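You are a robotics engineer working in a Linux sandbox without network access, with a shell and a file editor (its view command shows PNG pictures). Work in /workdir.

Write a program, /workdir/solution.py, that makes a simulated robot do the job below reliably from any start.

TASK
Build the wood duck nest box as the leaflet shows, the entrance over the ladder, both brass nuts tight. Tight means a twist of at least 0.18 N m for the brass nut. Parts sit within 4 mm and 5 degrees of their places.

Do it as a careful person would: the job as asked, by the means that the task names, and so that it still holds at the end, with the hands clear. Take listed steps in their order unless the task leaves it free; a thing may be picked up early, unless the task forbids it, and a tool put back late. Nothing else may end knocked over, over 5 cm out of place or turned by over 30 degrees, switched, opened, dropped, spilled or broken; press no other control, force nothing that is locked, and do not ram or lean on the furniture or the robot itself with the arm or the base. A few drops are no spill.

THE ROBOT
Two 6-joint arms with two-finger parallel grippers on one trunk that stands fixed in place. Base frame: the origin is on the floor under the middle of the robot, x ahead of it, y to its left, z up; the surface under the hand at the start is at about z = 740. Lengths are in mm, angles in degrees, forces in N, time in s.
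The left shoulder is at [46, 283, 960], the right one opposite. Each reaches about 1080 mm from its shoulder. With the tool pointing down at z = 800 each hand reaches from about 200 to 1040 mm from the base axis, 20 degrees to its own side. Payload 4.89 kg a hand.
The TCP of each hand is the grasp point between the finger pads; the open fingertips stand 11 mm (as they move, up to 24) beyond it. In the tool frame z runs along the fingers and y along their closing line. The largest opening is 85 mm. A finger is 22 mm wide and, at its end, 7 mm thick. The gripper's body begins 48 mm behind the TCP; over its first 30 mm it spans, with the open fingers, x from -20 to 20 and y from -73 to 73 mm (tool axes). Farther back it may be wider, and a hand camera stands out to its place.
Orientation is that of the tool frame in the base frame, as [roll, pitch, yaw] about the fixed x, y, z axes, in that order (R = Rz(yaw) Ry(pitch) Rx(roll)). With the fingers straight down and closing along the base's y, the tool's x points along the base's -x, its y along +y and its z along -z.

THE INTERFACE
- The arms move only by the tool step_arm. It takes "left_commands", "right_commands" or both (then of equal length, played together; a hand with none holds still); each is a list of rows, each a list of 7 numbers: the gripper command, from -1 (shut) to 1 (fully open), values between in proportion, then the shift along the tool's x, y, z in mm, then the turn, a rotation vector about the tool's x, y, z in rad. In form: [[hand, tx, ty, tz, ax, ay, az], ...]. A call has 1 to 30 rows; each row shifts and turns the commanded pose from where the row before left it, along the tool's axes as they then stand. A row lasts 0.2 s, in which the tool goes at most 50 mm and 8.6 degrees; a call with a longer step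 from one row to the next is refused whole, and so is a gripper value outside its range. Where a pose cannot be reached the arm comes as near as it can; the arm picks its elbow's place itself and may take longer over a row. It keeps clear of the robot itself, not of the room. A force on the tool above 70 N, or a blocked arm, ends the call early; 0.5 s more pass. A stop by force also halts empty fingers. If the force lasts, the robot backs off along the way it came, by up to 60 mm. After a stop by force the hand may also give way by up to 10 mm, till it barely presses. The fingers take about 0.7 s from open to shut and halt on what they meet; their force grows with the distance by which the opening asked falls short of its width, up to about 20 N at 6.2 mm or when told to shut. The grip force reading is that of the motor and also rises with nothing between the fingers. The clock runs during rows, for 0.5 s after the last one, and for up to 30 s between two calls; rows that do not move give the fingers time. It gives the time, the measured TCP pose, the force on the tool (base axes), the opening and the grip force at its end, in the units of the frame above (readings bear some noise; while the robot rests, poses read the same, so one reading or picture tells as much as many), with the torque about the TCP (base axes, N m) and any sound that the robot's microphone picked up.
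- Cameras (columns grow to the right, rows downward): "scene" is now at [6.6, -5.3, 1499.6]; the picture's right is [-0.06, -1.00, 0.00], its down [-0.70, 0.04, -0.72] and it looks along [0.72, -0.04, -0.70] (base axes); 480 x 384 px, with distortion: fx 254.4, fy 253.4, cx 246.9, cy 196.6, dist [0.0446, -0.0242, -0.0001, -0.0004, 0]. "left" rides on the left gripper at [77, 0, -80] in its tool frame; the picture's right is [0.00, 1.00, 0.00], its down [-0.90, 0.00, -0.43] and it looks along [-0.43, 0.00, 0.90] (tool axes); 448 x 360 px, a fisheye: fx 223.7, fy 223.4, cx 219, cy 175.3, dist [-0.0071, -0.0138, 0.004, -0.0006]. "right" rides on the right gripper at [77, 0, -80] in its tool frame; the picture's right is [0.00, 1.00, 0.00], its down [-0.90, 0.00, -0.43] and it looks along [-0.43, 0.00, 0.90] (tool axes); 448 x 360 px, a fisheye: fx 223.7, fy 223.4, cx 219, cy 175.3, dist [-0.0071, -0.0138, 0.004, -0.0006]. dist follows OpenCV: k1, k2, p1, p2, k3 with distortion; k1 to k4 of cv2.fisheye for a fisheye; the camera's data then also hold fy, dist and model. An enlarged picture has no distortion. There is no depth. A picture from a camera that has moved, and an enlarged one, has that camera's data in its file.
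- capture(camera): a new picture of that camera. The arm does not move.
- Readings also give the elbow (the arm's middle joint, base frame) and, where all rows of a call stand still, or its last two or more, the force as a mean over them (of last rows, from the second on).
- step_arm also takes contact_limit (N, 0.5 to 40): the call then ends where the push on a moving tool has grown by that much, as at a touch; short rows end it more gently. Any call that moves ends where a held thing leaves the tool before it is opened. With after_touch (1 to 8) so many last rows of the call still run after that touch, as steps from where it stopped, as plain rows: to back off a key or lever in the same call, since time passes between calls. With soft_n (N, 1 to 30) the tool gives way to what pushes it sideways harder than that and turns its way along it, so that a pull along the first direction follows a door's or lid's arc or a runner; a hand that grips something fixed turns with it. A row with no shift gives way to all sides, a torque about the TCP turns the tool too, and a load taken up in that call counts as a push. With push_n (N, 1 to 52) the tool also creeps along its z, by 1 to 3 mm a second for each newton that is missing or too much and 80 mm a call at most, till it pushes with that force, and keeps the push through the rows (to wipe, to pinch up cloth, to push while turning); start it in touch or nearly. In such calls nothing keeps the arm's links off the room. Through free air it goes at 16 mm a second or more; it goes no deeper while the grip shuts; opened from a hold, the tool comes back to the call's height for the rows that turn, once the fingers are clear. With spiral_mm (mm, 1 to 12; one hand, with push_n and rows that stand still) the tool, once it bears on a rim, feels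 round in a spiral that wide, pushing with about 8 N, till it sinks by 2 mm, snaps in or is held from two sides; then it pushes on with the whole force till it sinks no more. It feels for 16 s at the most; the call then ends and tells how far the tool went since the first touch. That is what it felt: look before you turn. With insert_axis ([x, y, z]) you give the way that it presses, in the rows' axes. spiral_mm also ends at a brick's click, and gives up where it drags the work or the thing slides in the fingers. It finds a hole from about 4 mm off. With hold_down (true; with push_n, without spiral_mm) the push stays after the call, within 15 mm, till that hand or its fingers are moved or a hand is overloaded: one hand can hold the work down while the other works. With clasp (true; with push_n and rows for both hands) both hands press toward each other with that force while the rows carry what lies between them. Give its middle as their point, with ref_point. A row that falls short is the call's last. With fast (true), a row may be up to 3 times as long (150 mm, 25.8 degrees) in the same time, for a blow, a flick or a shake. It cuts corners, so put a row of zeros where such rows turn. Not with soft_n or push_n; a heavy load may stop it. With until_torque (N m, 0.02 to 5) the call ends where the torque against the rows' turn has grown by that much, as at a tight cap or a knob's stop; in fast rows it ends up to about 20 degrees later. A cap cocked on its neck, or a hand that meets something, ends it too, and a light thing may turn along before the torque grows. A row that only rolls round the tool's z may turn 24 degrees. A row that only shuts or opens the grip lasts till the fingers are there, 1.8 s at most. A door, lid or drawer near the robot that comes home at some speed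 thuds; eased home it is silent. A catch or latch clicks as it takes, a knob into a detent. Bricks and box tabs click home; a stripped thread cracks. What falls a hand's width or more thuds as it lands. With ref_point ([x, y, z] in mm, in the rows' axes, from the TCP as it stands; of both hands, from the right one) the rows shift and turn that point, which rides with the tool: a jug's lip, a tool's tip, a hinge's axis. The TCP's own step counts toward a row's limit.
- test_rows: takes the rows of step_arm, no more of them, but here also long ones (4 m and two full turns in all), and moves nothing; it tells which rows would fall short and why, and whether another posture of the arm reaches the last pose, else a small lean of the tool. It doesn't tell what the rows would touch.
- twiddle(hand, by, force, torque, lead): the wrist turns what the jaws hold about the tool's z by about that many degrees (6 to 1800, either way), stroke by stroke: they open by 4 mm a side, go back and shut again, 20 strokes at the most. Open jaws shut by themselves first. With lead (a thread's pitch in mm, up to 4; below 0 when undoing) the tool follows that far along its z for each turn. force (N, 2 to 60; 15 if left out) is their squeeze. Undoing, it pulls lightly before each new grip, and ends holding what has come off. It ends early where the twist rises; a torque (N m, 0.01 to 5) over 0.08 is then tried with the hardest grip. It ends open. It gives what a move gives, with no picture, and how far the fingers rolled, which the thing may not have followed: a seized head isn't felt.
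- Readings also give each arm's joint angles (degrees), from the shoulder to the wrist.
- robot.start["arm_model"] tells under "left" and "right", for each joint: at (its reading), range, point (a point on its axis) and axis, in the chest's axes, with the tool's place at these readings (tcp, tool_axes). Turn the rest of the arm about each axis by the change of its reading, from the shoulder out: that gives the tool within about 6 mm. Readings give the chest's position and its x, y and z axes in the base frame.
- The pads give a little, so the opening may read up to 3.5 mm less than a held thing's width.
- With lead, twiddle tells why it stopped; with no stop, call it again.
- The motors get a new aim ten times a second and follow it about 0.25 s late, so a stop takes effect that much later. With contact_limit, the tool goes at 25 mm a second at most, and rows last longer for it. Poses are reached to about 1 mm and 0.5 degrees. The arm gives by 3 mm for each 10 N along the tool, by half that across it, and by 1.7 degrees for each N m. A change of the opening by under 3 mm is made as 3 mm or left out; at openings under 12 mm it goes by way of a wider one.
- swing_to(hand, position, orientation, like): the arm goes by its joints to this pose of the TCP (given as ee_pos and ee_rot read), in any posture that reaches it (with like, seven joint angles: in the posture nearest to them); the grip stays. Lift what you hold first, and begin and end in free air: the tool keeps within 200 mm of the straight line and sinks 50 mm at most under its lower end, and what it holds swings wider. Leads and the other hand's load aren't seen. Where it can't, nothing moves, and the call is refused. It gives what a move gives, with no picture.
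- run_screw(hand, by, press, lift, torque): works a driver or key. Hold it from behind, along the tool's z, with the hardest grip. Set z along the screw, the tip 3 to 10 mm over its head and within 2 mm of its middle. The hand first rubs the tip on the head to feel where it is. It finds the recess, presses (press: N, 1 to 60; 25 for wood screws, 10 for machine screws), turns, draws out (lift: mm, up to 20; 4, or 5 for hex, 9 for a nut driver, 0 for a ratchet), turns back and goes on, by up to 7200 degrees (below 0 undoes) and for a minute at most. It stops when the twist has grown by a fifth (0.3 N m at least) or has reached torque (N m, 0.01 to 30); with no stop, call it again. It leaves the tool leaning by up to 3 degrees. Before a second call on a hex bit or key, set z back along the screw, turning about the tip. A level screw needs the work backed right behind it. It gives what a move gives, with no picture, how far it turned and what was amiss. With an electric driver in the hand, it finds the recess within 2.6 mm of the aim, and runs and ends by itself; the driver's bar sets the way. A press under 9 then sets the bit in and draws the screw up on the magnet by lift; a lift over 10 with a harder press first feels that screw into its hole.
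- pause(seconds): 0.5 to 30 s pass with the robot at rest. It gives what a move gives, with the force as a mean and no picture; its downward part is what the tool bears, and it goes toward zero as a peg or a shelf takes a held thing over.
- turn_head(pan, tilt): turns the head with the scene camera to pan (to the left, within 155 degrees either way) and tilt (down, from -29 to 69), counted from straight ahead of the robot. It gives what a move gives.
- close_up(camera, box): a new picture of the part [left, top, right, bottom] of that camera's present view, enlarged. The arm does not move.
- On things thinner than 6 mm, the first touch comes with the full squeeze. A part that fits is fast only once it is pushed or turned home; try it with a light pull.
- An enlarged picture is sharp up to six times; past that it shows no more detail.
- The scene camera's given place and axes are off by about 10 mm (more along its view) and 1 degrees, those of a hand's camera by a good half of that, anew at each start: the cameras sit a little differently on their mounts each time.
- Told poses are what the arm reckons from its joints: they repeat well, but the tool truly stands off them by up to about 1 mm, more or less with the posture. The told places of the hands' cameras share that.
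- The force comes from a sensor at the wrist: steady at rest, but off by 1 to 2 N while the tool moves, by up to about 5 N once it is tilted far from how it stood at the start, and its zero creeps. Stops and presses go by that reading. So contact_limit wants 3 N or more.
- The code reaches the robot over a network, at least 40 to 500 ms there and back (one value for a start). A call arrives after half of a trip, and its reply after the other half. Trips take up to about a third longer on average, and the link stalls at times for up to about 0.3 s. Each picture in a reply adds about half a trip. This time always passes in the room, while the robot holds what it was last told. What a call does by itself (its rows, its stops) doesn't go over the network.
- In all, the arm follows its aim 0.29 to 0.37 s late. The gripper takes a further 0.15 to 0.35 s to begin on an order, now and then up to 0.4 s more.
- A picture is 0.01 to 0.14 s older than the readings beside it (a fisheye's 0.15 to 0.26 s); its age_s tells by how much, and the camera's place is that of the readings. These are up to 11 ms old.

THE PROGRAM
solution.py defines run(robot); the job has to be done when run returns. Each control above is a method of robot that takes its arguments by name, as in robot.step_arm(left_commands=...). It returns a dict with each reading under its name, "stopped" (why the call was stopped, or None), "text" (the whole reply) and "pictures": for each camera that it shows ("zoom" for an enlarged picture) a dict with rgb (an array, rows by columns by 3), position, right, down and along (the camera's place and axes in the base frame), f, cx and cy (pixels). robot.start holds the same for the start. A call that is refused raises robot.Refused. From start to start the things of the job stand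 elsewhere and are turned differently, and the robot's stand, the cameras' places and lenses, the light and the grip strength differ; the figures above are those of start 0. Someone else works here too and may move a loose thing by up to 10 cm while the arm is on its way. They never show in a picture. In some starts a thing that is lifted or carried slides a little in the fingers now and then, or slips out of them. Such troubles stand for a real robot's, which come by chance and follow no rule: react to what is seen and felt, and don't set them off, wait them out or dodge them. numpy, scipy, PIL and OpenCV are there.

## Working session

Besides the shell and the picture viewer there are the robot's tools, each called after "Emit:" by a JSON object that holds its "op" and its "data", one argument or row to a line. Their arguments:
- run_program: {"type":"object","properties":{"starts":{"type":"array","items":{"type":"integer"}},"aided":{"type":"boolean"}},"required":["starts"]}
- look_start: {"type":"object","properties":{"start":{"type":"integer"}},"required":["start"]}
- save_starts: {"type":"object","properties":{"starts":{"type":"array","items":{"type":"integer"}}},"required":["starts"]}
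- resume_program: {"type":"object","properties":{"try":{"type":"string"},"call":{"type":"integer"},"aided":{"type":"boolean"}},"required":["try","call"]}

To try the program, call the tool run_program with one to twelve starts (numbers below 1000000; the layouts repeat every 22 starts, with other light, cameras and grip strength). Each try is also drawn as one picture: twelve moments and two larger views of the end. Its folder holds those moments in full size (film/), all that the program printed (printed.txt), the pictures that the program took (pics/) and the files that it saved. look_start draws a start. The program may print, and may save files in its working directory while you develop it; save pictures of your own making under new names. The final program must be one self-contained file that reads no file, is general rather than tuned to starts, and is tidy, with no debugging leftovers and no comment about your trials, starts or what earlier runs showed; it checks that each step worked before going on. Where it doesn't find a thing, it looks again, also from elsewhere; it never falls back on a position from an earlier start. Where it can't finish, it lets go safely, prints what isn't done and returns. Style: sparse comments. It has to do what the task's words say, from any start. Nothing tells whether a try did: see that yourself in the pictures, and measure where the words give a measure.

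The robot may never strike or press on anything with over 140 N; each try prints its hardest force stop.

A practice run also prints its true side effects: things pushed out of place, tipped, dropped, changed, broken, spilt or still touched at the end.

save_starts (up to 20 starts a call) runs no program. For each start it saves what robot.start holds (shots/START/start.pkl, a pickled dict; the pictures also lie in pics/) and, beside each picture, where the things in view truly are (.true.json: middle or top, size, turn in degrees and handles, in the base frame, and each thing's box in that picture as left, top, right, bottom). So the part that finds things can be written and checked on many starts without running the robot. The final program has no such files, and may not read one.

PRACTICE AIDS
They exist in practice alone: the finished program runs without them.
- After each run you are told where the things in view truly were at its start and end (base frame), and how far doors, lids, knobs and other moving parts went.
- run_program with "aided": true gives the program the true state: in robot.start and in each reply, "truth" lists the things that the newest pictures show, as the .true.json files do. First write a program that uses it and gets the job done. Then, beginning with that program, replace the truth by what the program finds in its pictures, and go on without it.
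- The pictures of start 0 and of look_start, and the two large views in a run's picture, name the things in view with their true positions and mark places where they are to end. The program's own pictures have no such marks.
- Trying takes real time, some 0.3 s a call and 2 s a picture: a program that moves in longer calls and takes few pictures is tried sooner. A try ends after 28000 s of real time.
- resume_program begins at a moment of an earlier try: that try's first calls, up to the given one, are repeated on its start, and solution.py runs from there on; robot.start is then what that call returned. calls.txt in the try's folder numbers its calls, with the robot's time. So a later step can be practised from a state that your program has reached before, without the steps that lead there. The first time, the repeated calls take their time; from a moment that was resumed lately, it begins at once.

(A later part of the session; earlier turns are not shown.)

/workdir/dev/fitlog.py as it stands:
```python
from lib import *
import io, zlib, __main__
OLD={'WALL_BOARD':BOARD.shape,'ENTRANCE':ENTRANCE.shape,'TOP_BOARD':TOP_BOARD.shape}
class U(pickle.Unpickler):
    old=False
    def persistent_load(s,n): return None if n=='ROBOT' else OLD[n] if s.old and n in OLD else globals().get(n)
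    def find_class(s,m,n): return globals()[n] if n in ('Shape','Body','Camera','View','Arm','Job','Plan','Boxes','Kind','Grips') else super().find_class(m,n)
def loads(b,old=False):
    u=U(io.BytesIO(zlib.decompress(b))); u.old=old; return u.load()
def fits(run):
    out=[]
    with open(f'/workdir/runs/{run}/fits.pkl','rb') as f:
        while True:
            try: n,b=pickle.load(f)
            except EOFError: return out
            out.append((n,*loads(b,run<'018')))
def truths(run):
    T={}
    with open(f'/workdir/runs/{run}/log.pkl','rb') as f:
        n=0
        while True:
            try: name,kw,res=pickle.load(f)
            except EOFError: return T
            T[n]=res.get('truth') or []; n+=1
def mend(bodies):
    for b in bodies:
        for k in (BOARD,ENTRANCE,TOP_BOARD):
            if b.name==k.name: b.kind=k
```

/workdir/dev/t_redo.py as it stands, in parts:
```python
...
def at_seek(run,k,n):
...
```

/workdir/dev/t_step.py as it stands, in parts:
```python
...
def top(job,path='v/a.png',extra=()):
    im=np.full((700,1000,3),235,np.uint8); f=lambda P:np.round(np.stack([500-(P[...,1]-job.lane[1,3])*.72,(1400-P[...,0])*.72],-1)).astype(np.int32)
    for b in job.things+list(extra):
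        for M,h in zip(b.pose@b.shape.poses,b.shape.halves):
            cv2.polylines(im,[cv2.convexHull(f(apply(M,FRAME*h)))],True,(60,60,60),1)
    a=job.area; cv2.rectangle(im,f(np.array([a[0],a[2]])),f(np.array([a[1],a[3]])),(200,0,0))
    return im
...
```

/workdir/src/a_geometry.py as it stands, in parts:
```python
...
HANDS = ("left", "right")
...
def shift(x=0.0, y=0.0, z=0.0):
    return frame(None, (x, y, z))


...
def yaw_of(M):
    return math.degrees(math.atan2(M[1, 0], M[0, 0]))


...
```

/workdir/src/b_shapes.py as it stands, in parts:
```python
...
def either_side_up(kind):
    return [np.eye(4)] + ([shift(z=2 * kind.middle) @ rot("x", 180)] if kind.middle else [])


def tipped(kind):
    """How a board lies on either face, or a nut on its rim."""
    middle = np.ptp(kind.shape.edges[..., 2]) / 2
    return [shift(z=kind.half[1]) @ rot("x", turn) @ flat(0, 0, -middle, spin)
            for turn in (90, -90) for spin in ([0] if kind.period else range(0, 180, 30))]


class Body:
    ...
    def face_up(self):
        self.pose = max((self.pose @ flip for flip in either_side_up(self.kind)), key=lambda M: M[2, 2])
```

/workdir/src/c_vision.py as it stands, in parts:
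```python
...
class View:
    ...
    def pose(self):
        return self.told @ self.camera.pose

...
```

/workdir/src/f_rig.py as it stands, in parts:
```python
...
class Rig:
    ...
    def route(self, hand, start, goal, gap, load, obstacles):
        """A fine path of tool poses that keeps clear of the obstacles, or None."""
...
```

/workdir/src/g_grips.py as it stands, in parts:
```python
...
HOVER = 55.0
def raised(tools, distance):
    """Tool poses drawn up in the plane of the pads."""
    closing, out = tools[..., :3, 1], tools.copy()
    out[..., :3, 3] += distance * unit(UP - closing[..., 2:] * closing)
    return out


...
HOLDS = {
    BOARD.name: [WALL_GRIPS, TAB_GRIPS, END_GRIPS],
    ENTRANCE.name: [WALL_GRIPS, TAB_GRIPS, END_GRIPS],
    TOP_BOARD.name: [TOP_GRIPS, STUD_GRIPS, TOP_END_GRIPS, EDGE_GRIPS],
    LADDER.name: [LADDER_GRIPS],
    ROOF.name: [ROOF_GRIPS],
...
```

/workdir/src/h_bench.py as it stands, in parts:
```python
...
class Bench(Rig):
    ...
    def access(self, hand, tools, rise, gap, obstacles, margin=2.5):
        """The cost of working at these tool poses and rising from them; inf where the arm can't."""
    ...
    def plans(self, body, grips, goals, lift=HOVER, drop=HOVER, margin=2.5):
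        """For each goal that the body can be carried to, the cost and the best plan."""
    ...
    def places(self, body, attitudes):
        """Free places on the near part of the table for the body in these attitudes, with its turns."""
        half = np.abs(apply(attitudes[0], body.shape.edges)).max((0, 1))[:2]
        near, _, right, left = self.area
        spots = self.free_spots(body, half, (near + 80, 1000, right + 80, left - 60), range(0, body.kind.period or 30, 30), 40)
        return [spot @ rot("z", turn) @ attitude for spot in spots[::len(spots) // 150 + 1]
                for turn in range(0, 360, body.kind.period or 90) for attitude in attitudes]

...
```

```bash
cd /workdir/dev; cat t_step.py; for s in 84 92 93 94; do echo "--- $s"; grep -v PADDING ../runs/024_start$s/printed.txt | grep -v "  fit " | cut -c1-210 | tail -14; done
```

```text
"""t_step.py RUN STEP [LAST]: plays on from a checkpoint with the fake robot"""
from t_plan import *
import fitlog
def resume(run,k):
    first,n,job=fitlog.loads(open(f'/workdir/runs/{run}/check{k}.bin','rb').read())
    R=Fake(); R.state=dict(job.state); job.__class__=T; job.robot=R; R.job=job; job.log=[]; job.pics=0; job.f={'y0':job.lane[1,3]}
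    return job
def play(job,first,last=99):
    for k,(name,step) in enumerate(job.steps()):
        if first<=k<last:
            try: step()
            except Failed as e: return f'FAILED {name}: {e}'
    return 'OK'
def top(job,path='v/a.png',extra=()):
    im=np.full((700,1000,3),235,np.uint8); f=lambda P:np.round(np.stack([500-(P[...,1]-job.lane[1,3])*.72,(1400-P[...,0])*.72],-1)).astype(np.int32)
    for b in job.things+list(extra):
        for M,h in zip(b.pose@b.shape.poses,b.shape.halves):
            cv2.polylines(im,[cv2.convexHull(f(apply(M,FRAME*h)))],True,(60,60,60),1)
    a=job.area; cv2.rectangle(im,f(np.array([a[0],a[2]])),f(np.array([a[1],a[3]])),(200,0,0))
    return im
def _search(s,b,around): s.log.append("SEARCH"); return b
T.search=_search
if __name__=='__main__':
    job=resume(sys.argv[1],int(sys.argv[2])); t=time.time()
    print(play(job,int(sys.argv[2]),int((sys.argv+[99])[3])),round(time.time()-t),'s',' | '.join(job.log))
    cv2.imwrite('v/a.png',top(job))
--- 84
 212   SEEK wall board True spot [731 -291 768] middle [731.1 -335.9 798.1] 180 x [-1.00 0.00 0.00] z [0.00 -0.82 0.57]
 216    step_arm right {'contact_limit': 6} [847.5 -289.0 804.6] F [-1.9 0.6 -0.6] gap 24.0 -> CONTACT | 
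the right hand missed the wall board: trying again
 224   SEEK wall board True spot [731 -290 768] middle [731.3 -335.8 798.4] 180 x [-1.00 0.00 0.01] z [0.00 -0.82 0.57]
 228    step_arm right {'contact_limit': 6} [847.6 -289.5 804.8] F [-1.2 1.0 -0.4] gap 24.0 -> CONTACT | 
the right hand missed the wall board: trying again
 236   SEEK wall board True spot [731 -291 768] middle [731.6 -335.9 798.6] 180 x [-1.00 0.00 0.01] z [0.00 -0.82 0.57]
 240    step_arm right {'contact_limit': 6} [848.2 -288.9 804.4] F [-2.6 1.8 2.6] gap 24.0 -> CONTACT | 
the right hand missed the wall board: trying again
 248   SEEK wall board True spot [732 -290 768] middle [733.0 -335.9 798.3] 180 x [-1.00 0.00 0.01] z [0.00 -0.82 0.57]
 252    step_arm right {'contact_limit': 6} [848.9 -289.8 805.4] F [-2.1 0.6 -0.2] gap 24.0 -> CONTACT | 
the right hand missed the wall board: trying again
 260   SEEK wall board True spot [733 -291 768] middle [732.8 -335.7 798.4] 180 x [-1.00 0.00 0.00] z [0.00 -0.82 0.57]
 261 FAILED the wall board could not be handled
--- 92
 186   SEEK wall board True spot [711 448 768] middle [710.9 403.5 798.7] -180 x [-1.00 -0.00 -0.00] z [0.00 -0.82 0.57]
the wall board is out of reach: trying again
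 192   SEEK wall board True spot [711 449 768] middle [711.1 403.6 798.6] -180 x [-1.00 -0.00 -0.00] z [0.00 -0.82 0.57]
the wall board is out of reach: trying again
 198   SEEK wall board True spot [711 449 768] middle [711.0 403.6 798.7] -180 x [-1.00 -0.00 -0.00] z [0.00 -0.82 0.57]
the wall board is out of reach: trying again
 204   SEEK wall board True spot [711 449 768] middle [711.0 403.6 798.1] 0 x [1.00 0.00 0.00] z [0.00 -0.82 0.57]
the wall board is out of reach: trying again
 210   SEEK wall board True spot [711 449 768] middle [711.0 403.6 798.7] 0 x [1.00 0.00 0.00] z [0.00 -0.82 0.57]
the wall board is out of reach: trying again
 216   SEEK wall board True spot [711 449 768] middle [711.0 403.5 798.2] 0 x [1.00 0.00 0.00] z [0.00 -0.82 0.57]
the wall board is out of reach: trying again
 222   SEEK wall board True spot [711 449 768] middle [710.9 403.6 799.0] -180 x [-1.00 -0.00 -0.00] z [0.00 -0.82 0.57]
 223 FAILED the wall board could not be handled
--- 93
 264   SEEK wall board True spot [720 -177 784] middle [736.7 -229.2 777.3] -163 x [-0.95 -0.30 -0.01] z [0.30 -0.95 0.00]
the wall board is out of reach: trying again
 270   SEEK wall board True spot [720 -177 784] middle [736.8 -229.1 777.2] -163 x [-0.95 -0.30 -0.01] z [0.30 -0.95 0.00]
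the wall board is out of reach: trying again
 276   SEEK wall board True spot [720 -177 784] middle [736.7 -229.1 777.2] -163 x [-0.95 -0.30 -0.01] z [0.30 -0.95 0.00]
the wall board is out of reach: trying again
 282   SEEK wall board True spot [720 -177 784] middle [736.9 -229.2 777.1] -163 x [-0.96 -0.30 -0.01] z [0.30 -0.96 0.00]
the wall board is out of reach: trying again
 288   SEEK wall board True spot [721 -177 784] middle [736.8 -229.3 777.1] -163 x [-0.95 -0.30 -0.01] z [0.30 -0.95 0.00]
the wall board is out of reach: trying again
 294   SEEK wall board True spot [721 -177 784] middle [736.6 -229.1 777.3] -163 x [-0.96 -0.30 -0.01] z [0.30 -0.96 0.01]
the wall board is out of reach: trying again
 300   SEEK wall board True spot [720 -177 784] middle [736.8 -229.1 777.6] -163 x [-0.96 -0.30 -0.01] z [0.30 -0.96 0.01]
 301 FAILED the wall board could not be handled
--- 94
 479   SEEK batten True spot [1158 -144 760] middle [1175.4 -114.8 748.6] 61 x [0.49 0.87 -0.01] z [-0.14 0.09 0.99]
the batten is out of reach: trying again
 485   SEEK batten True spot [1176 -115 760] middle [1178.4 -110.2 746.1] 60 x [0.50 0.87 -0.03] z [-0.10 0.09 0.99]
the batten is out of reach: trying again
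 491   SEEK batten True spot [1179 -111 760] middle [1175.6 -114.2 750.7] -120 x [-0.50 -0.87 0.03] z [-0.20 0.15 0.97]
the batten is out of reach: trying again
 497   SEEK batten True spot [1177 -115 760] middle [1175.6 -114.4 747.6] 61 x [0.49 0.87 -0.01] z [-0.09 0.07 0.99]
the batten is out of reach: trying again
 503   SEEK batten True spot [1176 -115 760] middle [1175.7 -114.3 747.3] 61 x [0.49 0.87 -0.01] z [-0.10 0.07 0.99]
the batten is out of reach: trying again
 509   SEEK batten True spot [1176 -115 760] middle [1175.4 -113.9 750.4] -120 x [-0.50 -0.87 0.04] z [-0.19 0.15 0.97]
the batten is out of reach: trying again
 515   SEEK batten True spot [1177 -115 760] middle [1175.4 -114.2 750.8] -120 x [-0.50 -0.87 0.04] z [-0.20 0.16 0.97]
 516 FAILED the batten could not be handled
```

```bash
cd /workdir/dev; cat > y7.py <<'E'
DEBUG=True
from fitlog import *
ims=[]
for a in sys.argv[1:]:
    run,n=a.split(':')
    views,body,others,area,spot=loads(open(f'../runs/{run}/seek{n}.bin','rb').read())
    row=[cv2.resize(v.rgb[...,::-1],(448,392)) for v in views]; row+=[row[0]*0]*(3-len(row))
    ims.append(np.hstack(row))
cv2.imwrite('v/a.png',np.vstack(ims))
E
python y7.py 024_start84:212 024_start92:186 024_start93:264; for s in 84 92 93; do echo "--- $s"; grep -v PADDING ../runs/024_start$s/printed.txt | grep -B3 -A2 "LETTING\|slipped" | grep -v "  fit " | cut -c1-210 | tail -5; grep "==" ../runs/024_start$s/printed.txt | tail -1;  done
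```

```text
--- 84
 160 == 10 back wall 2  t=370 real=64053
 166   took wall board WALL_GRIPS right at [739.1 -341.9 749.0] 0 [0.00 0.00 1.00] grip [-11.0 0.0 105.5] [0.00 0.00 -1.00] off [0.0 -0.0 -0.0 -0.4 -0.2 -0.3] gap 15.2
 167   LETTING GO (test) of wall board row 8 of 13 [730.5 -294.0 920.7] -0
 168    SOUND ['heard: thud']
test drop: trying again
 160 == 10 back wall 2  t=370 real=64053
--- 92
 165 == 8 a side wall 1  t=372 real=64091
 170   took wall board WALL_GRIPS left at [738.9 442.6 749.0] 0 [0.00 -0.00 1.00] grip [-11.0 0.0 105.5] [0.00 0.00 -1.00] off [0.6 0.0 -0.2 0.2 0.0 0.1] gap 15.2
 171   LETTING GO (test) of wall board row 8 of 23 [765.5 441.5 931.2] 12
 172    SOUND ['heard: thud']
test drop: trying again
 165 == 8 a side wall 1  t=372 real=64091
--- 93
 243 == 11 a side wall 2  t=683 real=64517
 248   took wall board WALL_GRIPS right at [740.2 -286.6 749.0] -0 [-0.00 0.00 1.00] grip [-11.0 0.0 105.5] [0.00 0.00 -1.00] off [0.0 0.0 0.4 -0.1 0.2 0.1] gap 14.8
 249   LETTING GO (test) of wall board row 10 of 20 [718.9 -182.0 978.1] 26
 250    SOUND ['heard: thud']
test drop: trying again
 243 == 11 a side wall 2  t=683 real=64517
```

View /workdir/dev/v/a.png

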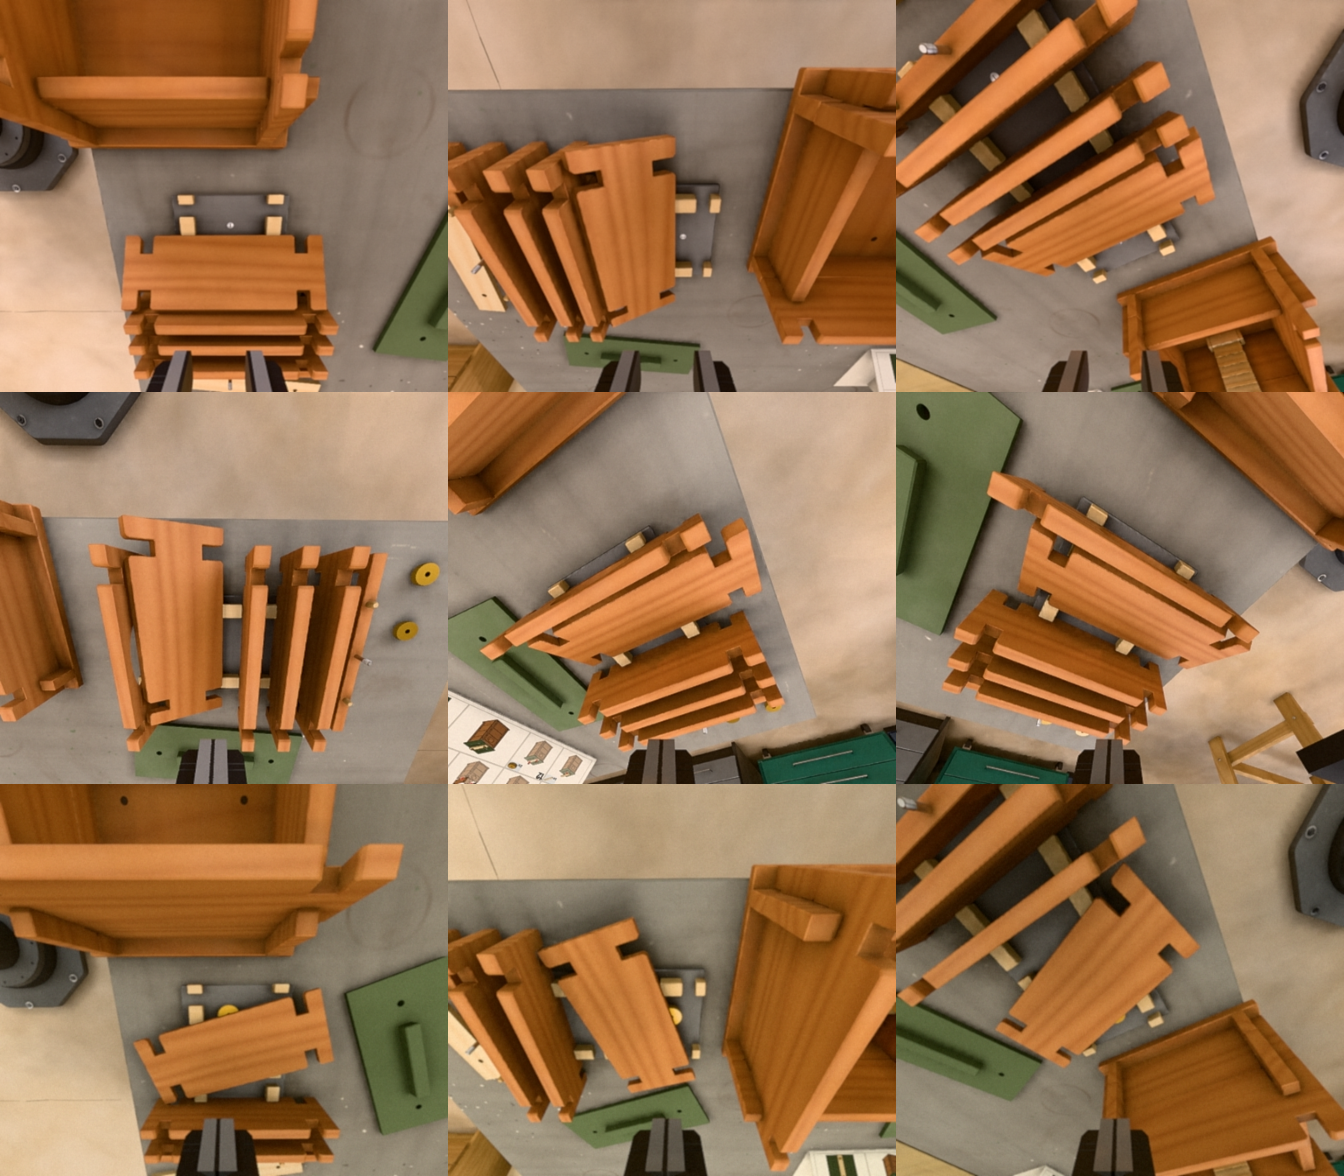

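```bash
cd /workdir/dev; cat > y8.py <<'E'
import sys; ARGS2=sys.argv[1:]; sys.argv=['x']
from t_redo import *
def gname(g): return next(k for k,v in vars(sys.modules['lib']).items() if v is g)
for a in ARGS2:
    run,k,n=a.split(':'); job,b,views=at_seek(run,int(k),int(n))
    obstacles=job.obstacles([b,job.table])
    print(a,b.pose[:3,3],[ (t.name,t.pose[:2,3].round().tolist()) for t in job.things if 'board' not in t.name])
    for g in HOLDS[b.name]:
        for h in HANDS:
            c=g.costs+job.access(h,b.pose@g.poses,HOVER,g.opening,obstacles,1)
            ok=np.where(c<np.inf)[0]; ok=ok[np.argsort(c[ok])]
            print('  ',gname(g),h,len(ok),'of',len(c),[((b.pose@g.poses[i])[:3,3].round().tolist(),(b.pose@g.poses[i])[:3,2].round(2).tolist()) for i in ok[:3]])
    print('  places standing',len(job.places(b,either_side_up(b.kind))),'flat',len(job.places(b,tipped(b.kind))))
E
python y8.py 024_start84:10:212 024_start92:8:186 024_start93:11:264; cat ../src/e_arms.py
```

```text
024_start84:10:212 [ 731.1  -290.74  766.71] [('rack', [740.0, 285.0]), ('rack', [740.0, -386.0]), ('floor', [680.0, -50.0]), ('roof half', [1070.0, -380.0]), ('roof half', [948.0, 288.0]), ('batten', [763.0, -592.0]), ('nut', [630.0, -659.0]), ('nut', [630.0, 503.0]), ('leaflet', [1065.0, 141.0])]
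   WALL_GRIPS left 0 of 312 []
   WALL_GRIPS right 0 of 312 []
   TAB_GRIPS left 0 of 1360 []
   TAB_GRIPS right 20 of 1360 [([847.0, -290.0, 789.0], [0.0, -0.57, -0.82]), ([847.0, -290.0, 789.0], [0.0, -0.57, -0.82]), ([847.0, -288.0, 792.0], [0.0, -0.57, -0.82])]
   END_GRIPS left 0 of 112 []
   END_GRIPS right 0 of 112 []
  places standing 360 flat 132
024_start92:8:186 [710.9  448.66 767.31] [('rack', [739.0, 486.0]), ('rack', [742.0, -187.0]), ('floor', [688.0, 113.0]), ('roof half', [959.0, 442.0]), ('roof half', [1072.0, -194.0]), ('batten', [742.0, -420.0]), ('nut', [636.0, 703.0]), ('nut', [715.0, 701.0]), ('leaflet', [1138.0, 310.0])]
   WALL_GRIPS left 0 of 312 []
   WALL_GRIPS right 0 of 312 []
   TAB_GRIPS left 0 of 1360 []
   TAB_GRIPS right 0 of 1360 []
   END_GRIPS left 0 of 112 []
   END_GRIPS right 0 of 112 []
  places standing 296 flat 96
024_start93:11:264 [ 720.14 -176.75  777.3 ] [('rack', [741.0, 385.0]), ('rack', [741.0, -286.0]), ('floor', [683.0, 28.0]), ('roof half', [980.0, 412.0]), ('roof half', [998.0, -253.0]), ('batten', [724.0, -503.0]), ('nut', [658.0, 601.0]), ('nut', [729.0, -177.0]), ('leaflet', [1150.0, 267.0])]
   WALL_GRIPS left 0 of 312 []
   WALL_GRIPS right 0 of 312 []
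   TAB_GRIPS left 8 of 1360 [([613.0, -223.0, 802.0], [0.01, 0.0, -1.0]), ([613.0, -223.0, 802.0], [0.01, 0.0, -1.0]), ([613.0, -223.0, 798.0], [0.01, 0.0, -1.0])]
   TAB_GRIPS right 88 of 1360 [([613.0, -223.0, 795.0], [0.01, 0.0, -1.0]), ([612.0, -218.0, 794.0], [0.07, -0.2, -0.98]), ([860.0, -235.0, 797.0], [0.01, 0.0, -1.0])]
   END_GRIPS left 0 of 112 []
   END_GRIPS right 0 of 112 []
  places standing 320 flat 80


# ---------------------------------------------------------------- the arms' reach and bulk

UPPER, FORE, INSET, WRIST, TOOL = 425.0, 392.0, 134.0, 100.0, 242.0
FAR = 40.0


def dot(a, b):
    return (a * b).sum(-1)


class Boxes:
    """Oriented boxes: centres (..., 3), axes (..., 3, 3) and half sizes (..., 3)."""

    def __init__(self, centre, axes, half):
        self.centre, self.axes, self.half = centre, axes, np.broadcast_to(half, centre.shape)

    @classmethod
    def of(cls, shape, poses):
        M = poses[..., None, :, :] @ shape.poses
        return cls(M[..., :3, 3], M[..., :3, :3], shape.halves)

    @classmethod
    def join(cls, parts):
        return cls(np.concatenate([p.centre for p in parts], -2), np.concatenate([p.axes for p in parts], -3),
                   np.concatenate([p.half for p in parts], -2))

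    def within(self, poses):
        """The same boxes in the axes of the poses, one pose for each set."""
        back = poses[:, None, :3, :3].transpose(0, 1, 3, 2)
        return Boxes((back @ (self.centre - poses[:, None, :3, 3])[..., None])[..., 0], back @ self.axes, self.half)

    def extent(self):
        return (np.abs(self.axes) @ self.half[..., None])[..., 0]

    def distance(self, fixed):
        """For each set of these boxes, a lower bound of its distance from the fixed ones (FAR at most)."""
        out, own, other = np.full(len(self.centre), FAR), self.extent(), fixed.extent()
        low, high = (self.centre - own).min(0), (self.centre + own).max(0)
        a, b = np.nonzero(((low[:, None] < fixed.centre + other + FAR)
                           & (high[:, None] > fixed.centre - other - FAR)).all(-1))
        n, pair = np.nonzero((np.abs(self.centre[:, a] - fixed.centre[b]) < own[:, a] + other[b] + FAR).all(-1))
        a, b = a[pair], b[pair]
        A, ha, hb = self.axes[n, a].transpose(0, 2, 1), self.half[n, a], fixed.half[b]
        R, t = A @ fixed.axes[b], (A @ (fixed.centre[b] - self.centre[n, a])[..., None])[..., 0]
        size, p, q = np.abs(R), [1, 2, 0], [2, 0, 1]
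        faces = np.c_[np.abs(t) - ha - dot(size, hb[:, None]),
                      np.abs((R * t[..., None]).sum(1)) - hb - (size * ha[..., None]).sum(1)]
        edges = (np.abs(t[:, q, None] * R[:, p] - t[:, p, None] * R[:, q])
                 - ha[:, p, None] * size[:, q] - ha[:, q, None] * size[:, p]
                 - hb[:, None, p] * size[:, :, q] - hb[:, None, q] * size[:, :, p])
        edges = np.where(size < 0.999, edges / np.sqrt(np.maximum(1 - R * R, 1e-4)), -1e3)
        np.minimum.at(out, n, np.maximum(faces.max(1, initial=-1e3), edges.max((1, 2), initial=-1e3)))
        return out


class Arm:
    """Closed-form kinematics; the right arm is the mirror image of the left."""

    def __init__(self, hand, start):
        model = start["arm_model"][hand]
        self.mirror = np.array([1.0, SIDE[hand], 1.0])
        self.base = np.add(start["chest position"], model["point"][0])
        self.limits = np.delete(np.array(model["range"]), 2, axis=0)

    def joints(self, M):
        """Joint angles for tool poses, and the room left to the nearest limit (below 0: out of reach)."""
        x, z = M[..., :3, 0] * self.mirror, M[..., :3, 2] * self.mirror
        W = (M[..., :3, 3] - self.base) * self.mirror - TOOL * z
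        a = np.arctan2(W[..., 1], W[..., 0]) + np.arcsin(INSET / np.maximum(np.hypot(W[..., 0], W[..., 1]), INSET))
        u = np.stack([np.cos(a), np.sin(a), 0 * a], -1)
        n = np.cross(UP, u)
        e = unit(np.cross(z, n))
        P = W - WRIST * e
        span = np.hypot(dot(P, u), P[..., 2])
        bend = np.arccos(np.clip((span ** 2 - UPPER ** 2 - FORE ** 2) / (2 * UPPER * FORE), -1, 1))
        lift = np.arctan2(dot(P, u), P[..., 2]) - np.arctan2(FORE * np.sin(bend), UPPER + FORE * np.cos(bend))
        q = np.degrees(np.stack([-a, lift, bend, lift + bend - np.arctan2(dot(e, u), e[..., 2]),
                                 np.arccos(np.clip(-dot(z, n), -1, 1)),
                                 np.arctan2(dot(np.cross(e, x), z), -dot(e, x))], -1))
        q[..., 3] = wrap(q[..., 3] - 13.5) + 103.5
        room = np.minimum(q - self.limits[:, 0], self.limits[:, 1] - q).min(-1)
        return q, np.min([room, UPPER + FORE - span, 70 - np.abs(q[..., 4] - 90), span - 250], axis=0)

    def chain(self, q):
        q = np.radians(q)[..., None]
        u = np.concatenate([np.cos(q[..., 0, :]), -np.sin(q[..., 0, :]), 0 * q[..., 0, :]], -1)
        n, slope = np.cross(UP, u), np.cumsum(q[..., 1:4, :] * [[1], [1], [-1]], axis=-2) + [[0], [0], [np.pi / 2]]
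        upper, fore, e = (np.sin(slope[..., k, :]) * u + np.cos(slope[..., k, :]) * UP for k in range(3))
        z = np.sin(q[..., 4, :]) * np.cross(n, e) - np.cos(q[..., 4, :]) * n
        x = np.sin(q[..., 5, :]) * np.cross(z, e) - np.cos(q[..., 5, :]) * e
        return [v * self.mirror for v in (n, upper, fore, e, z, x)]

    def tool(self, q):
        n, upper, fore, e, z, x = self.chain(q)
        M = np.zeros(q.shape[:-1] + (4, 4))
        tcp = self.base + UPPER * upper + FORE * fore - INSET * n + WRIST * e + TOOL * z
        M[..., :3, :], M[..., 3, 3] = np.stack([x, np.cross(z, x), z, tcp], -1), 1
        return M

    def links(self, q):
        n, upper, fore, e, z, _ = self.chain(q)
        elbow = self.base + UPPER * upper
        end = elbow + FORE * fore
        bars = [(self.base - 138 * n, upper, n, -60, UPPER + 60, 62), (elbow, fore, n, -60, FORE, 50),
                (end, -n, fore, -60, INSET + 45, 44), (end - INSET * n, e, n, -62, WRIST + 45, 44),
                (end - INSET * n + WRIST * e, z, e, -62, 105, 42)]
        return Boxes(np.stack([p + d * (a + b) / 2 for p, d, _, a, b, _ in bars], -2),
                     np.stack([np.stack([d, s, np.cross(d, s)], -1) for _, d, s, *_ in bars], -3),
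                     np.array([((b - a) / 2, r, r) for *_, a, b, r in bars]))


def shortest(graph, first, last):
    length, before = dijkstra(graph, indices=first, return_predecessors=True)
    if not np.isfinite(length[last]):
        return None
    nodes = [last]
    while nodes[0] != first:
        nodes.insert(0, before[nodes[0]])
    return nodes


def between(A, B, count):
    """Poses on the straight way from A to B, both included."""
    part = np.linspace(0, 1, count + 1)[:, None] if np.isscalar(count) else np.asarray(count)[:, None]
    return A @ twists(untwist(inv(A) @ B) * part)


def strides(poses):
    """Shift (mm) and turn (rotation vector, rad) from each pose to the next, in the tool's axes."""
    back = poses[:-1, :3, :3].transpose(0, 2, 1)
    return np.c_[(back @ np.diff(poses[:, :3, 3], axis=0)[..., None])[..., 0],
                 Rotation.from_matrix(back @ poses[1:, :3, :3]).as_rotvec()]


def paced(poses, step=45.0, turn=8.0):
    """Picks one pose for each row from a fine path, easing in and out."""
    v = strides(poses)
    effort = np.r_[0, np.cumsum(np.maximum(np.linalg.norm(v[:, :3], axis=1) / step,
                                           np.degrees(np.linalg.norm(v[:, 3:], axis=1)) / turn) + 1e-9)]
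    count = math.ceil(effort[-1] + 0.9)
    speed = np.minimum(np.minimum(np.arange(count), np.arange(count)[::-1]) + 0.55, 1)
    at = np.interp(np.cumsum(speed) / speed.sum() * effort[-1], effort, np.arange(len(poses)))
    index = np.minimum(at.astype(int), len(poses) - 2)
    return np.array([between(poses[i], poses[i + 1], [t - i])[0] for i, t in zip(index, at)])
```

```bash
cd /workdir/dev; cat > y9.py <<'E'
import sys; ARGS2=sys.argv[1:]; sys.argv=['x']
from t_redo import *
def gname(g): return next(k for k,v in vars(sys.modules['lib']).items() if v is g)
run,k,n=ARGS2[0].split(':'); job,b,views=at_seek(run,int(k),int(n))
start=b.pose
goals=job.places(b,tipped(b.kind))
print(sorted({(int(g[0,3]),int(g[1,3]),round(yaw_of(g))%180) for g in [g@shift(*b.centre) for g in goals]}))
opts=[o for g in HOLDS[b.name] for o in job.plans(b,g,goals,margin=1)]
print(len(opts))
for c,r in sorted(opts,key=lambda o:o[0])[:12]:
    rt=job.route(r.hand,raised(start@r.grip,HOVER),shift(z=35)@r.goal@r.grip,r.grips.width,(b,r.grip),job.obstacles([b]))
    b.pose=r.goal; b.face_up()
    up=[o for g in HOLDS[b.name] for o in job.plans(b,g,job.places(b,either_side_up(b.kind)),margin=1)]
    print(round(c,1),r.hand,(r.goal@shift(*b.centre))[:2,3],round(yaw_of(r.goal)),bool(rt),'stand options',len(up),{o[1].hand for o in up}); b.pose=start
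cv2.imwrite('v/a.png',top(job))
E
time python y9.py 024_start93:11:264
```

```text
[(888, 37, 90), (888, 77, 90), (928, 77, 90), (928, 117, 120), (968, -2, 0), (968, -2, 30), (968, 37, 0), (968, 37, 30), (968, 37, 150), (968, 77, 0), (968, 77, 30), (968, 77, 60), (968, 77, 90), (968, 77, 120), (968, 77, 150), (968, 117, 0), (968, 117, 30), (968, 117, 90), (968, 117, 150), (968, 157, 0)]
2
  NOROUTE left [[ 613. -223.  857.]
 [ 932.  193.  808.]] [[0.01, 0.0, -1.0], [-0.0, -0.0, -1.0]] (array([[ 40.38,  56.86,  47.06, 104.23,  90.49, 147.9 ],
       [  6.03,  70.92,  26.26,  97.18,  90.  ,   6.03]]), array([27.1 , 21.32])) [ 3.24 24.16] wall board {'wall board': array([ 3., 40.])}
4.1 left [888.57  77.29] 90 False stand options 0 set()
6.2 left [968.57  77.29] 150 True stand options 0 set()
real	0m4.856s
user	0m4.938s
sys	0m0.401s
```

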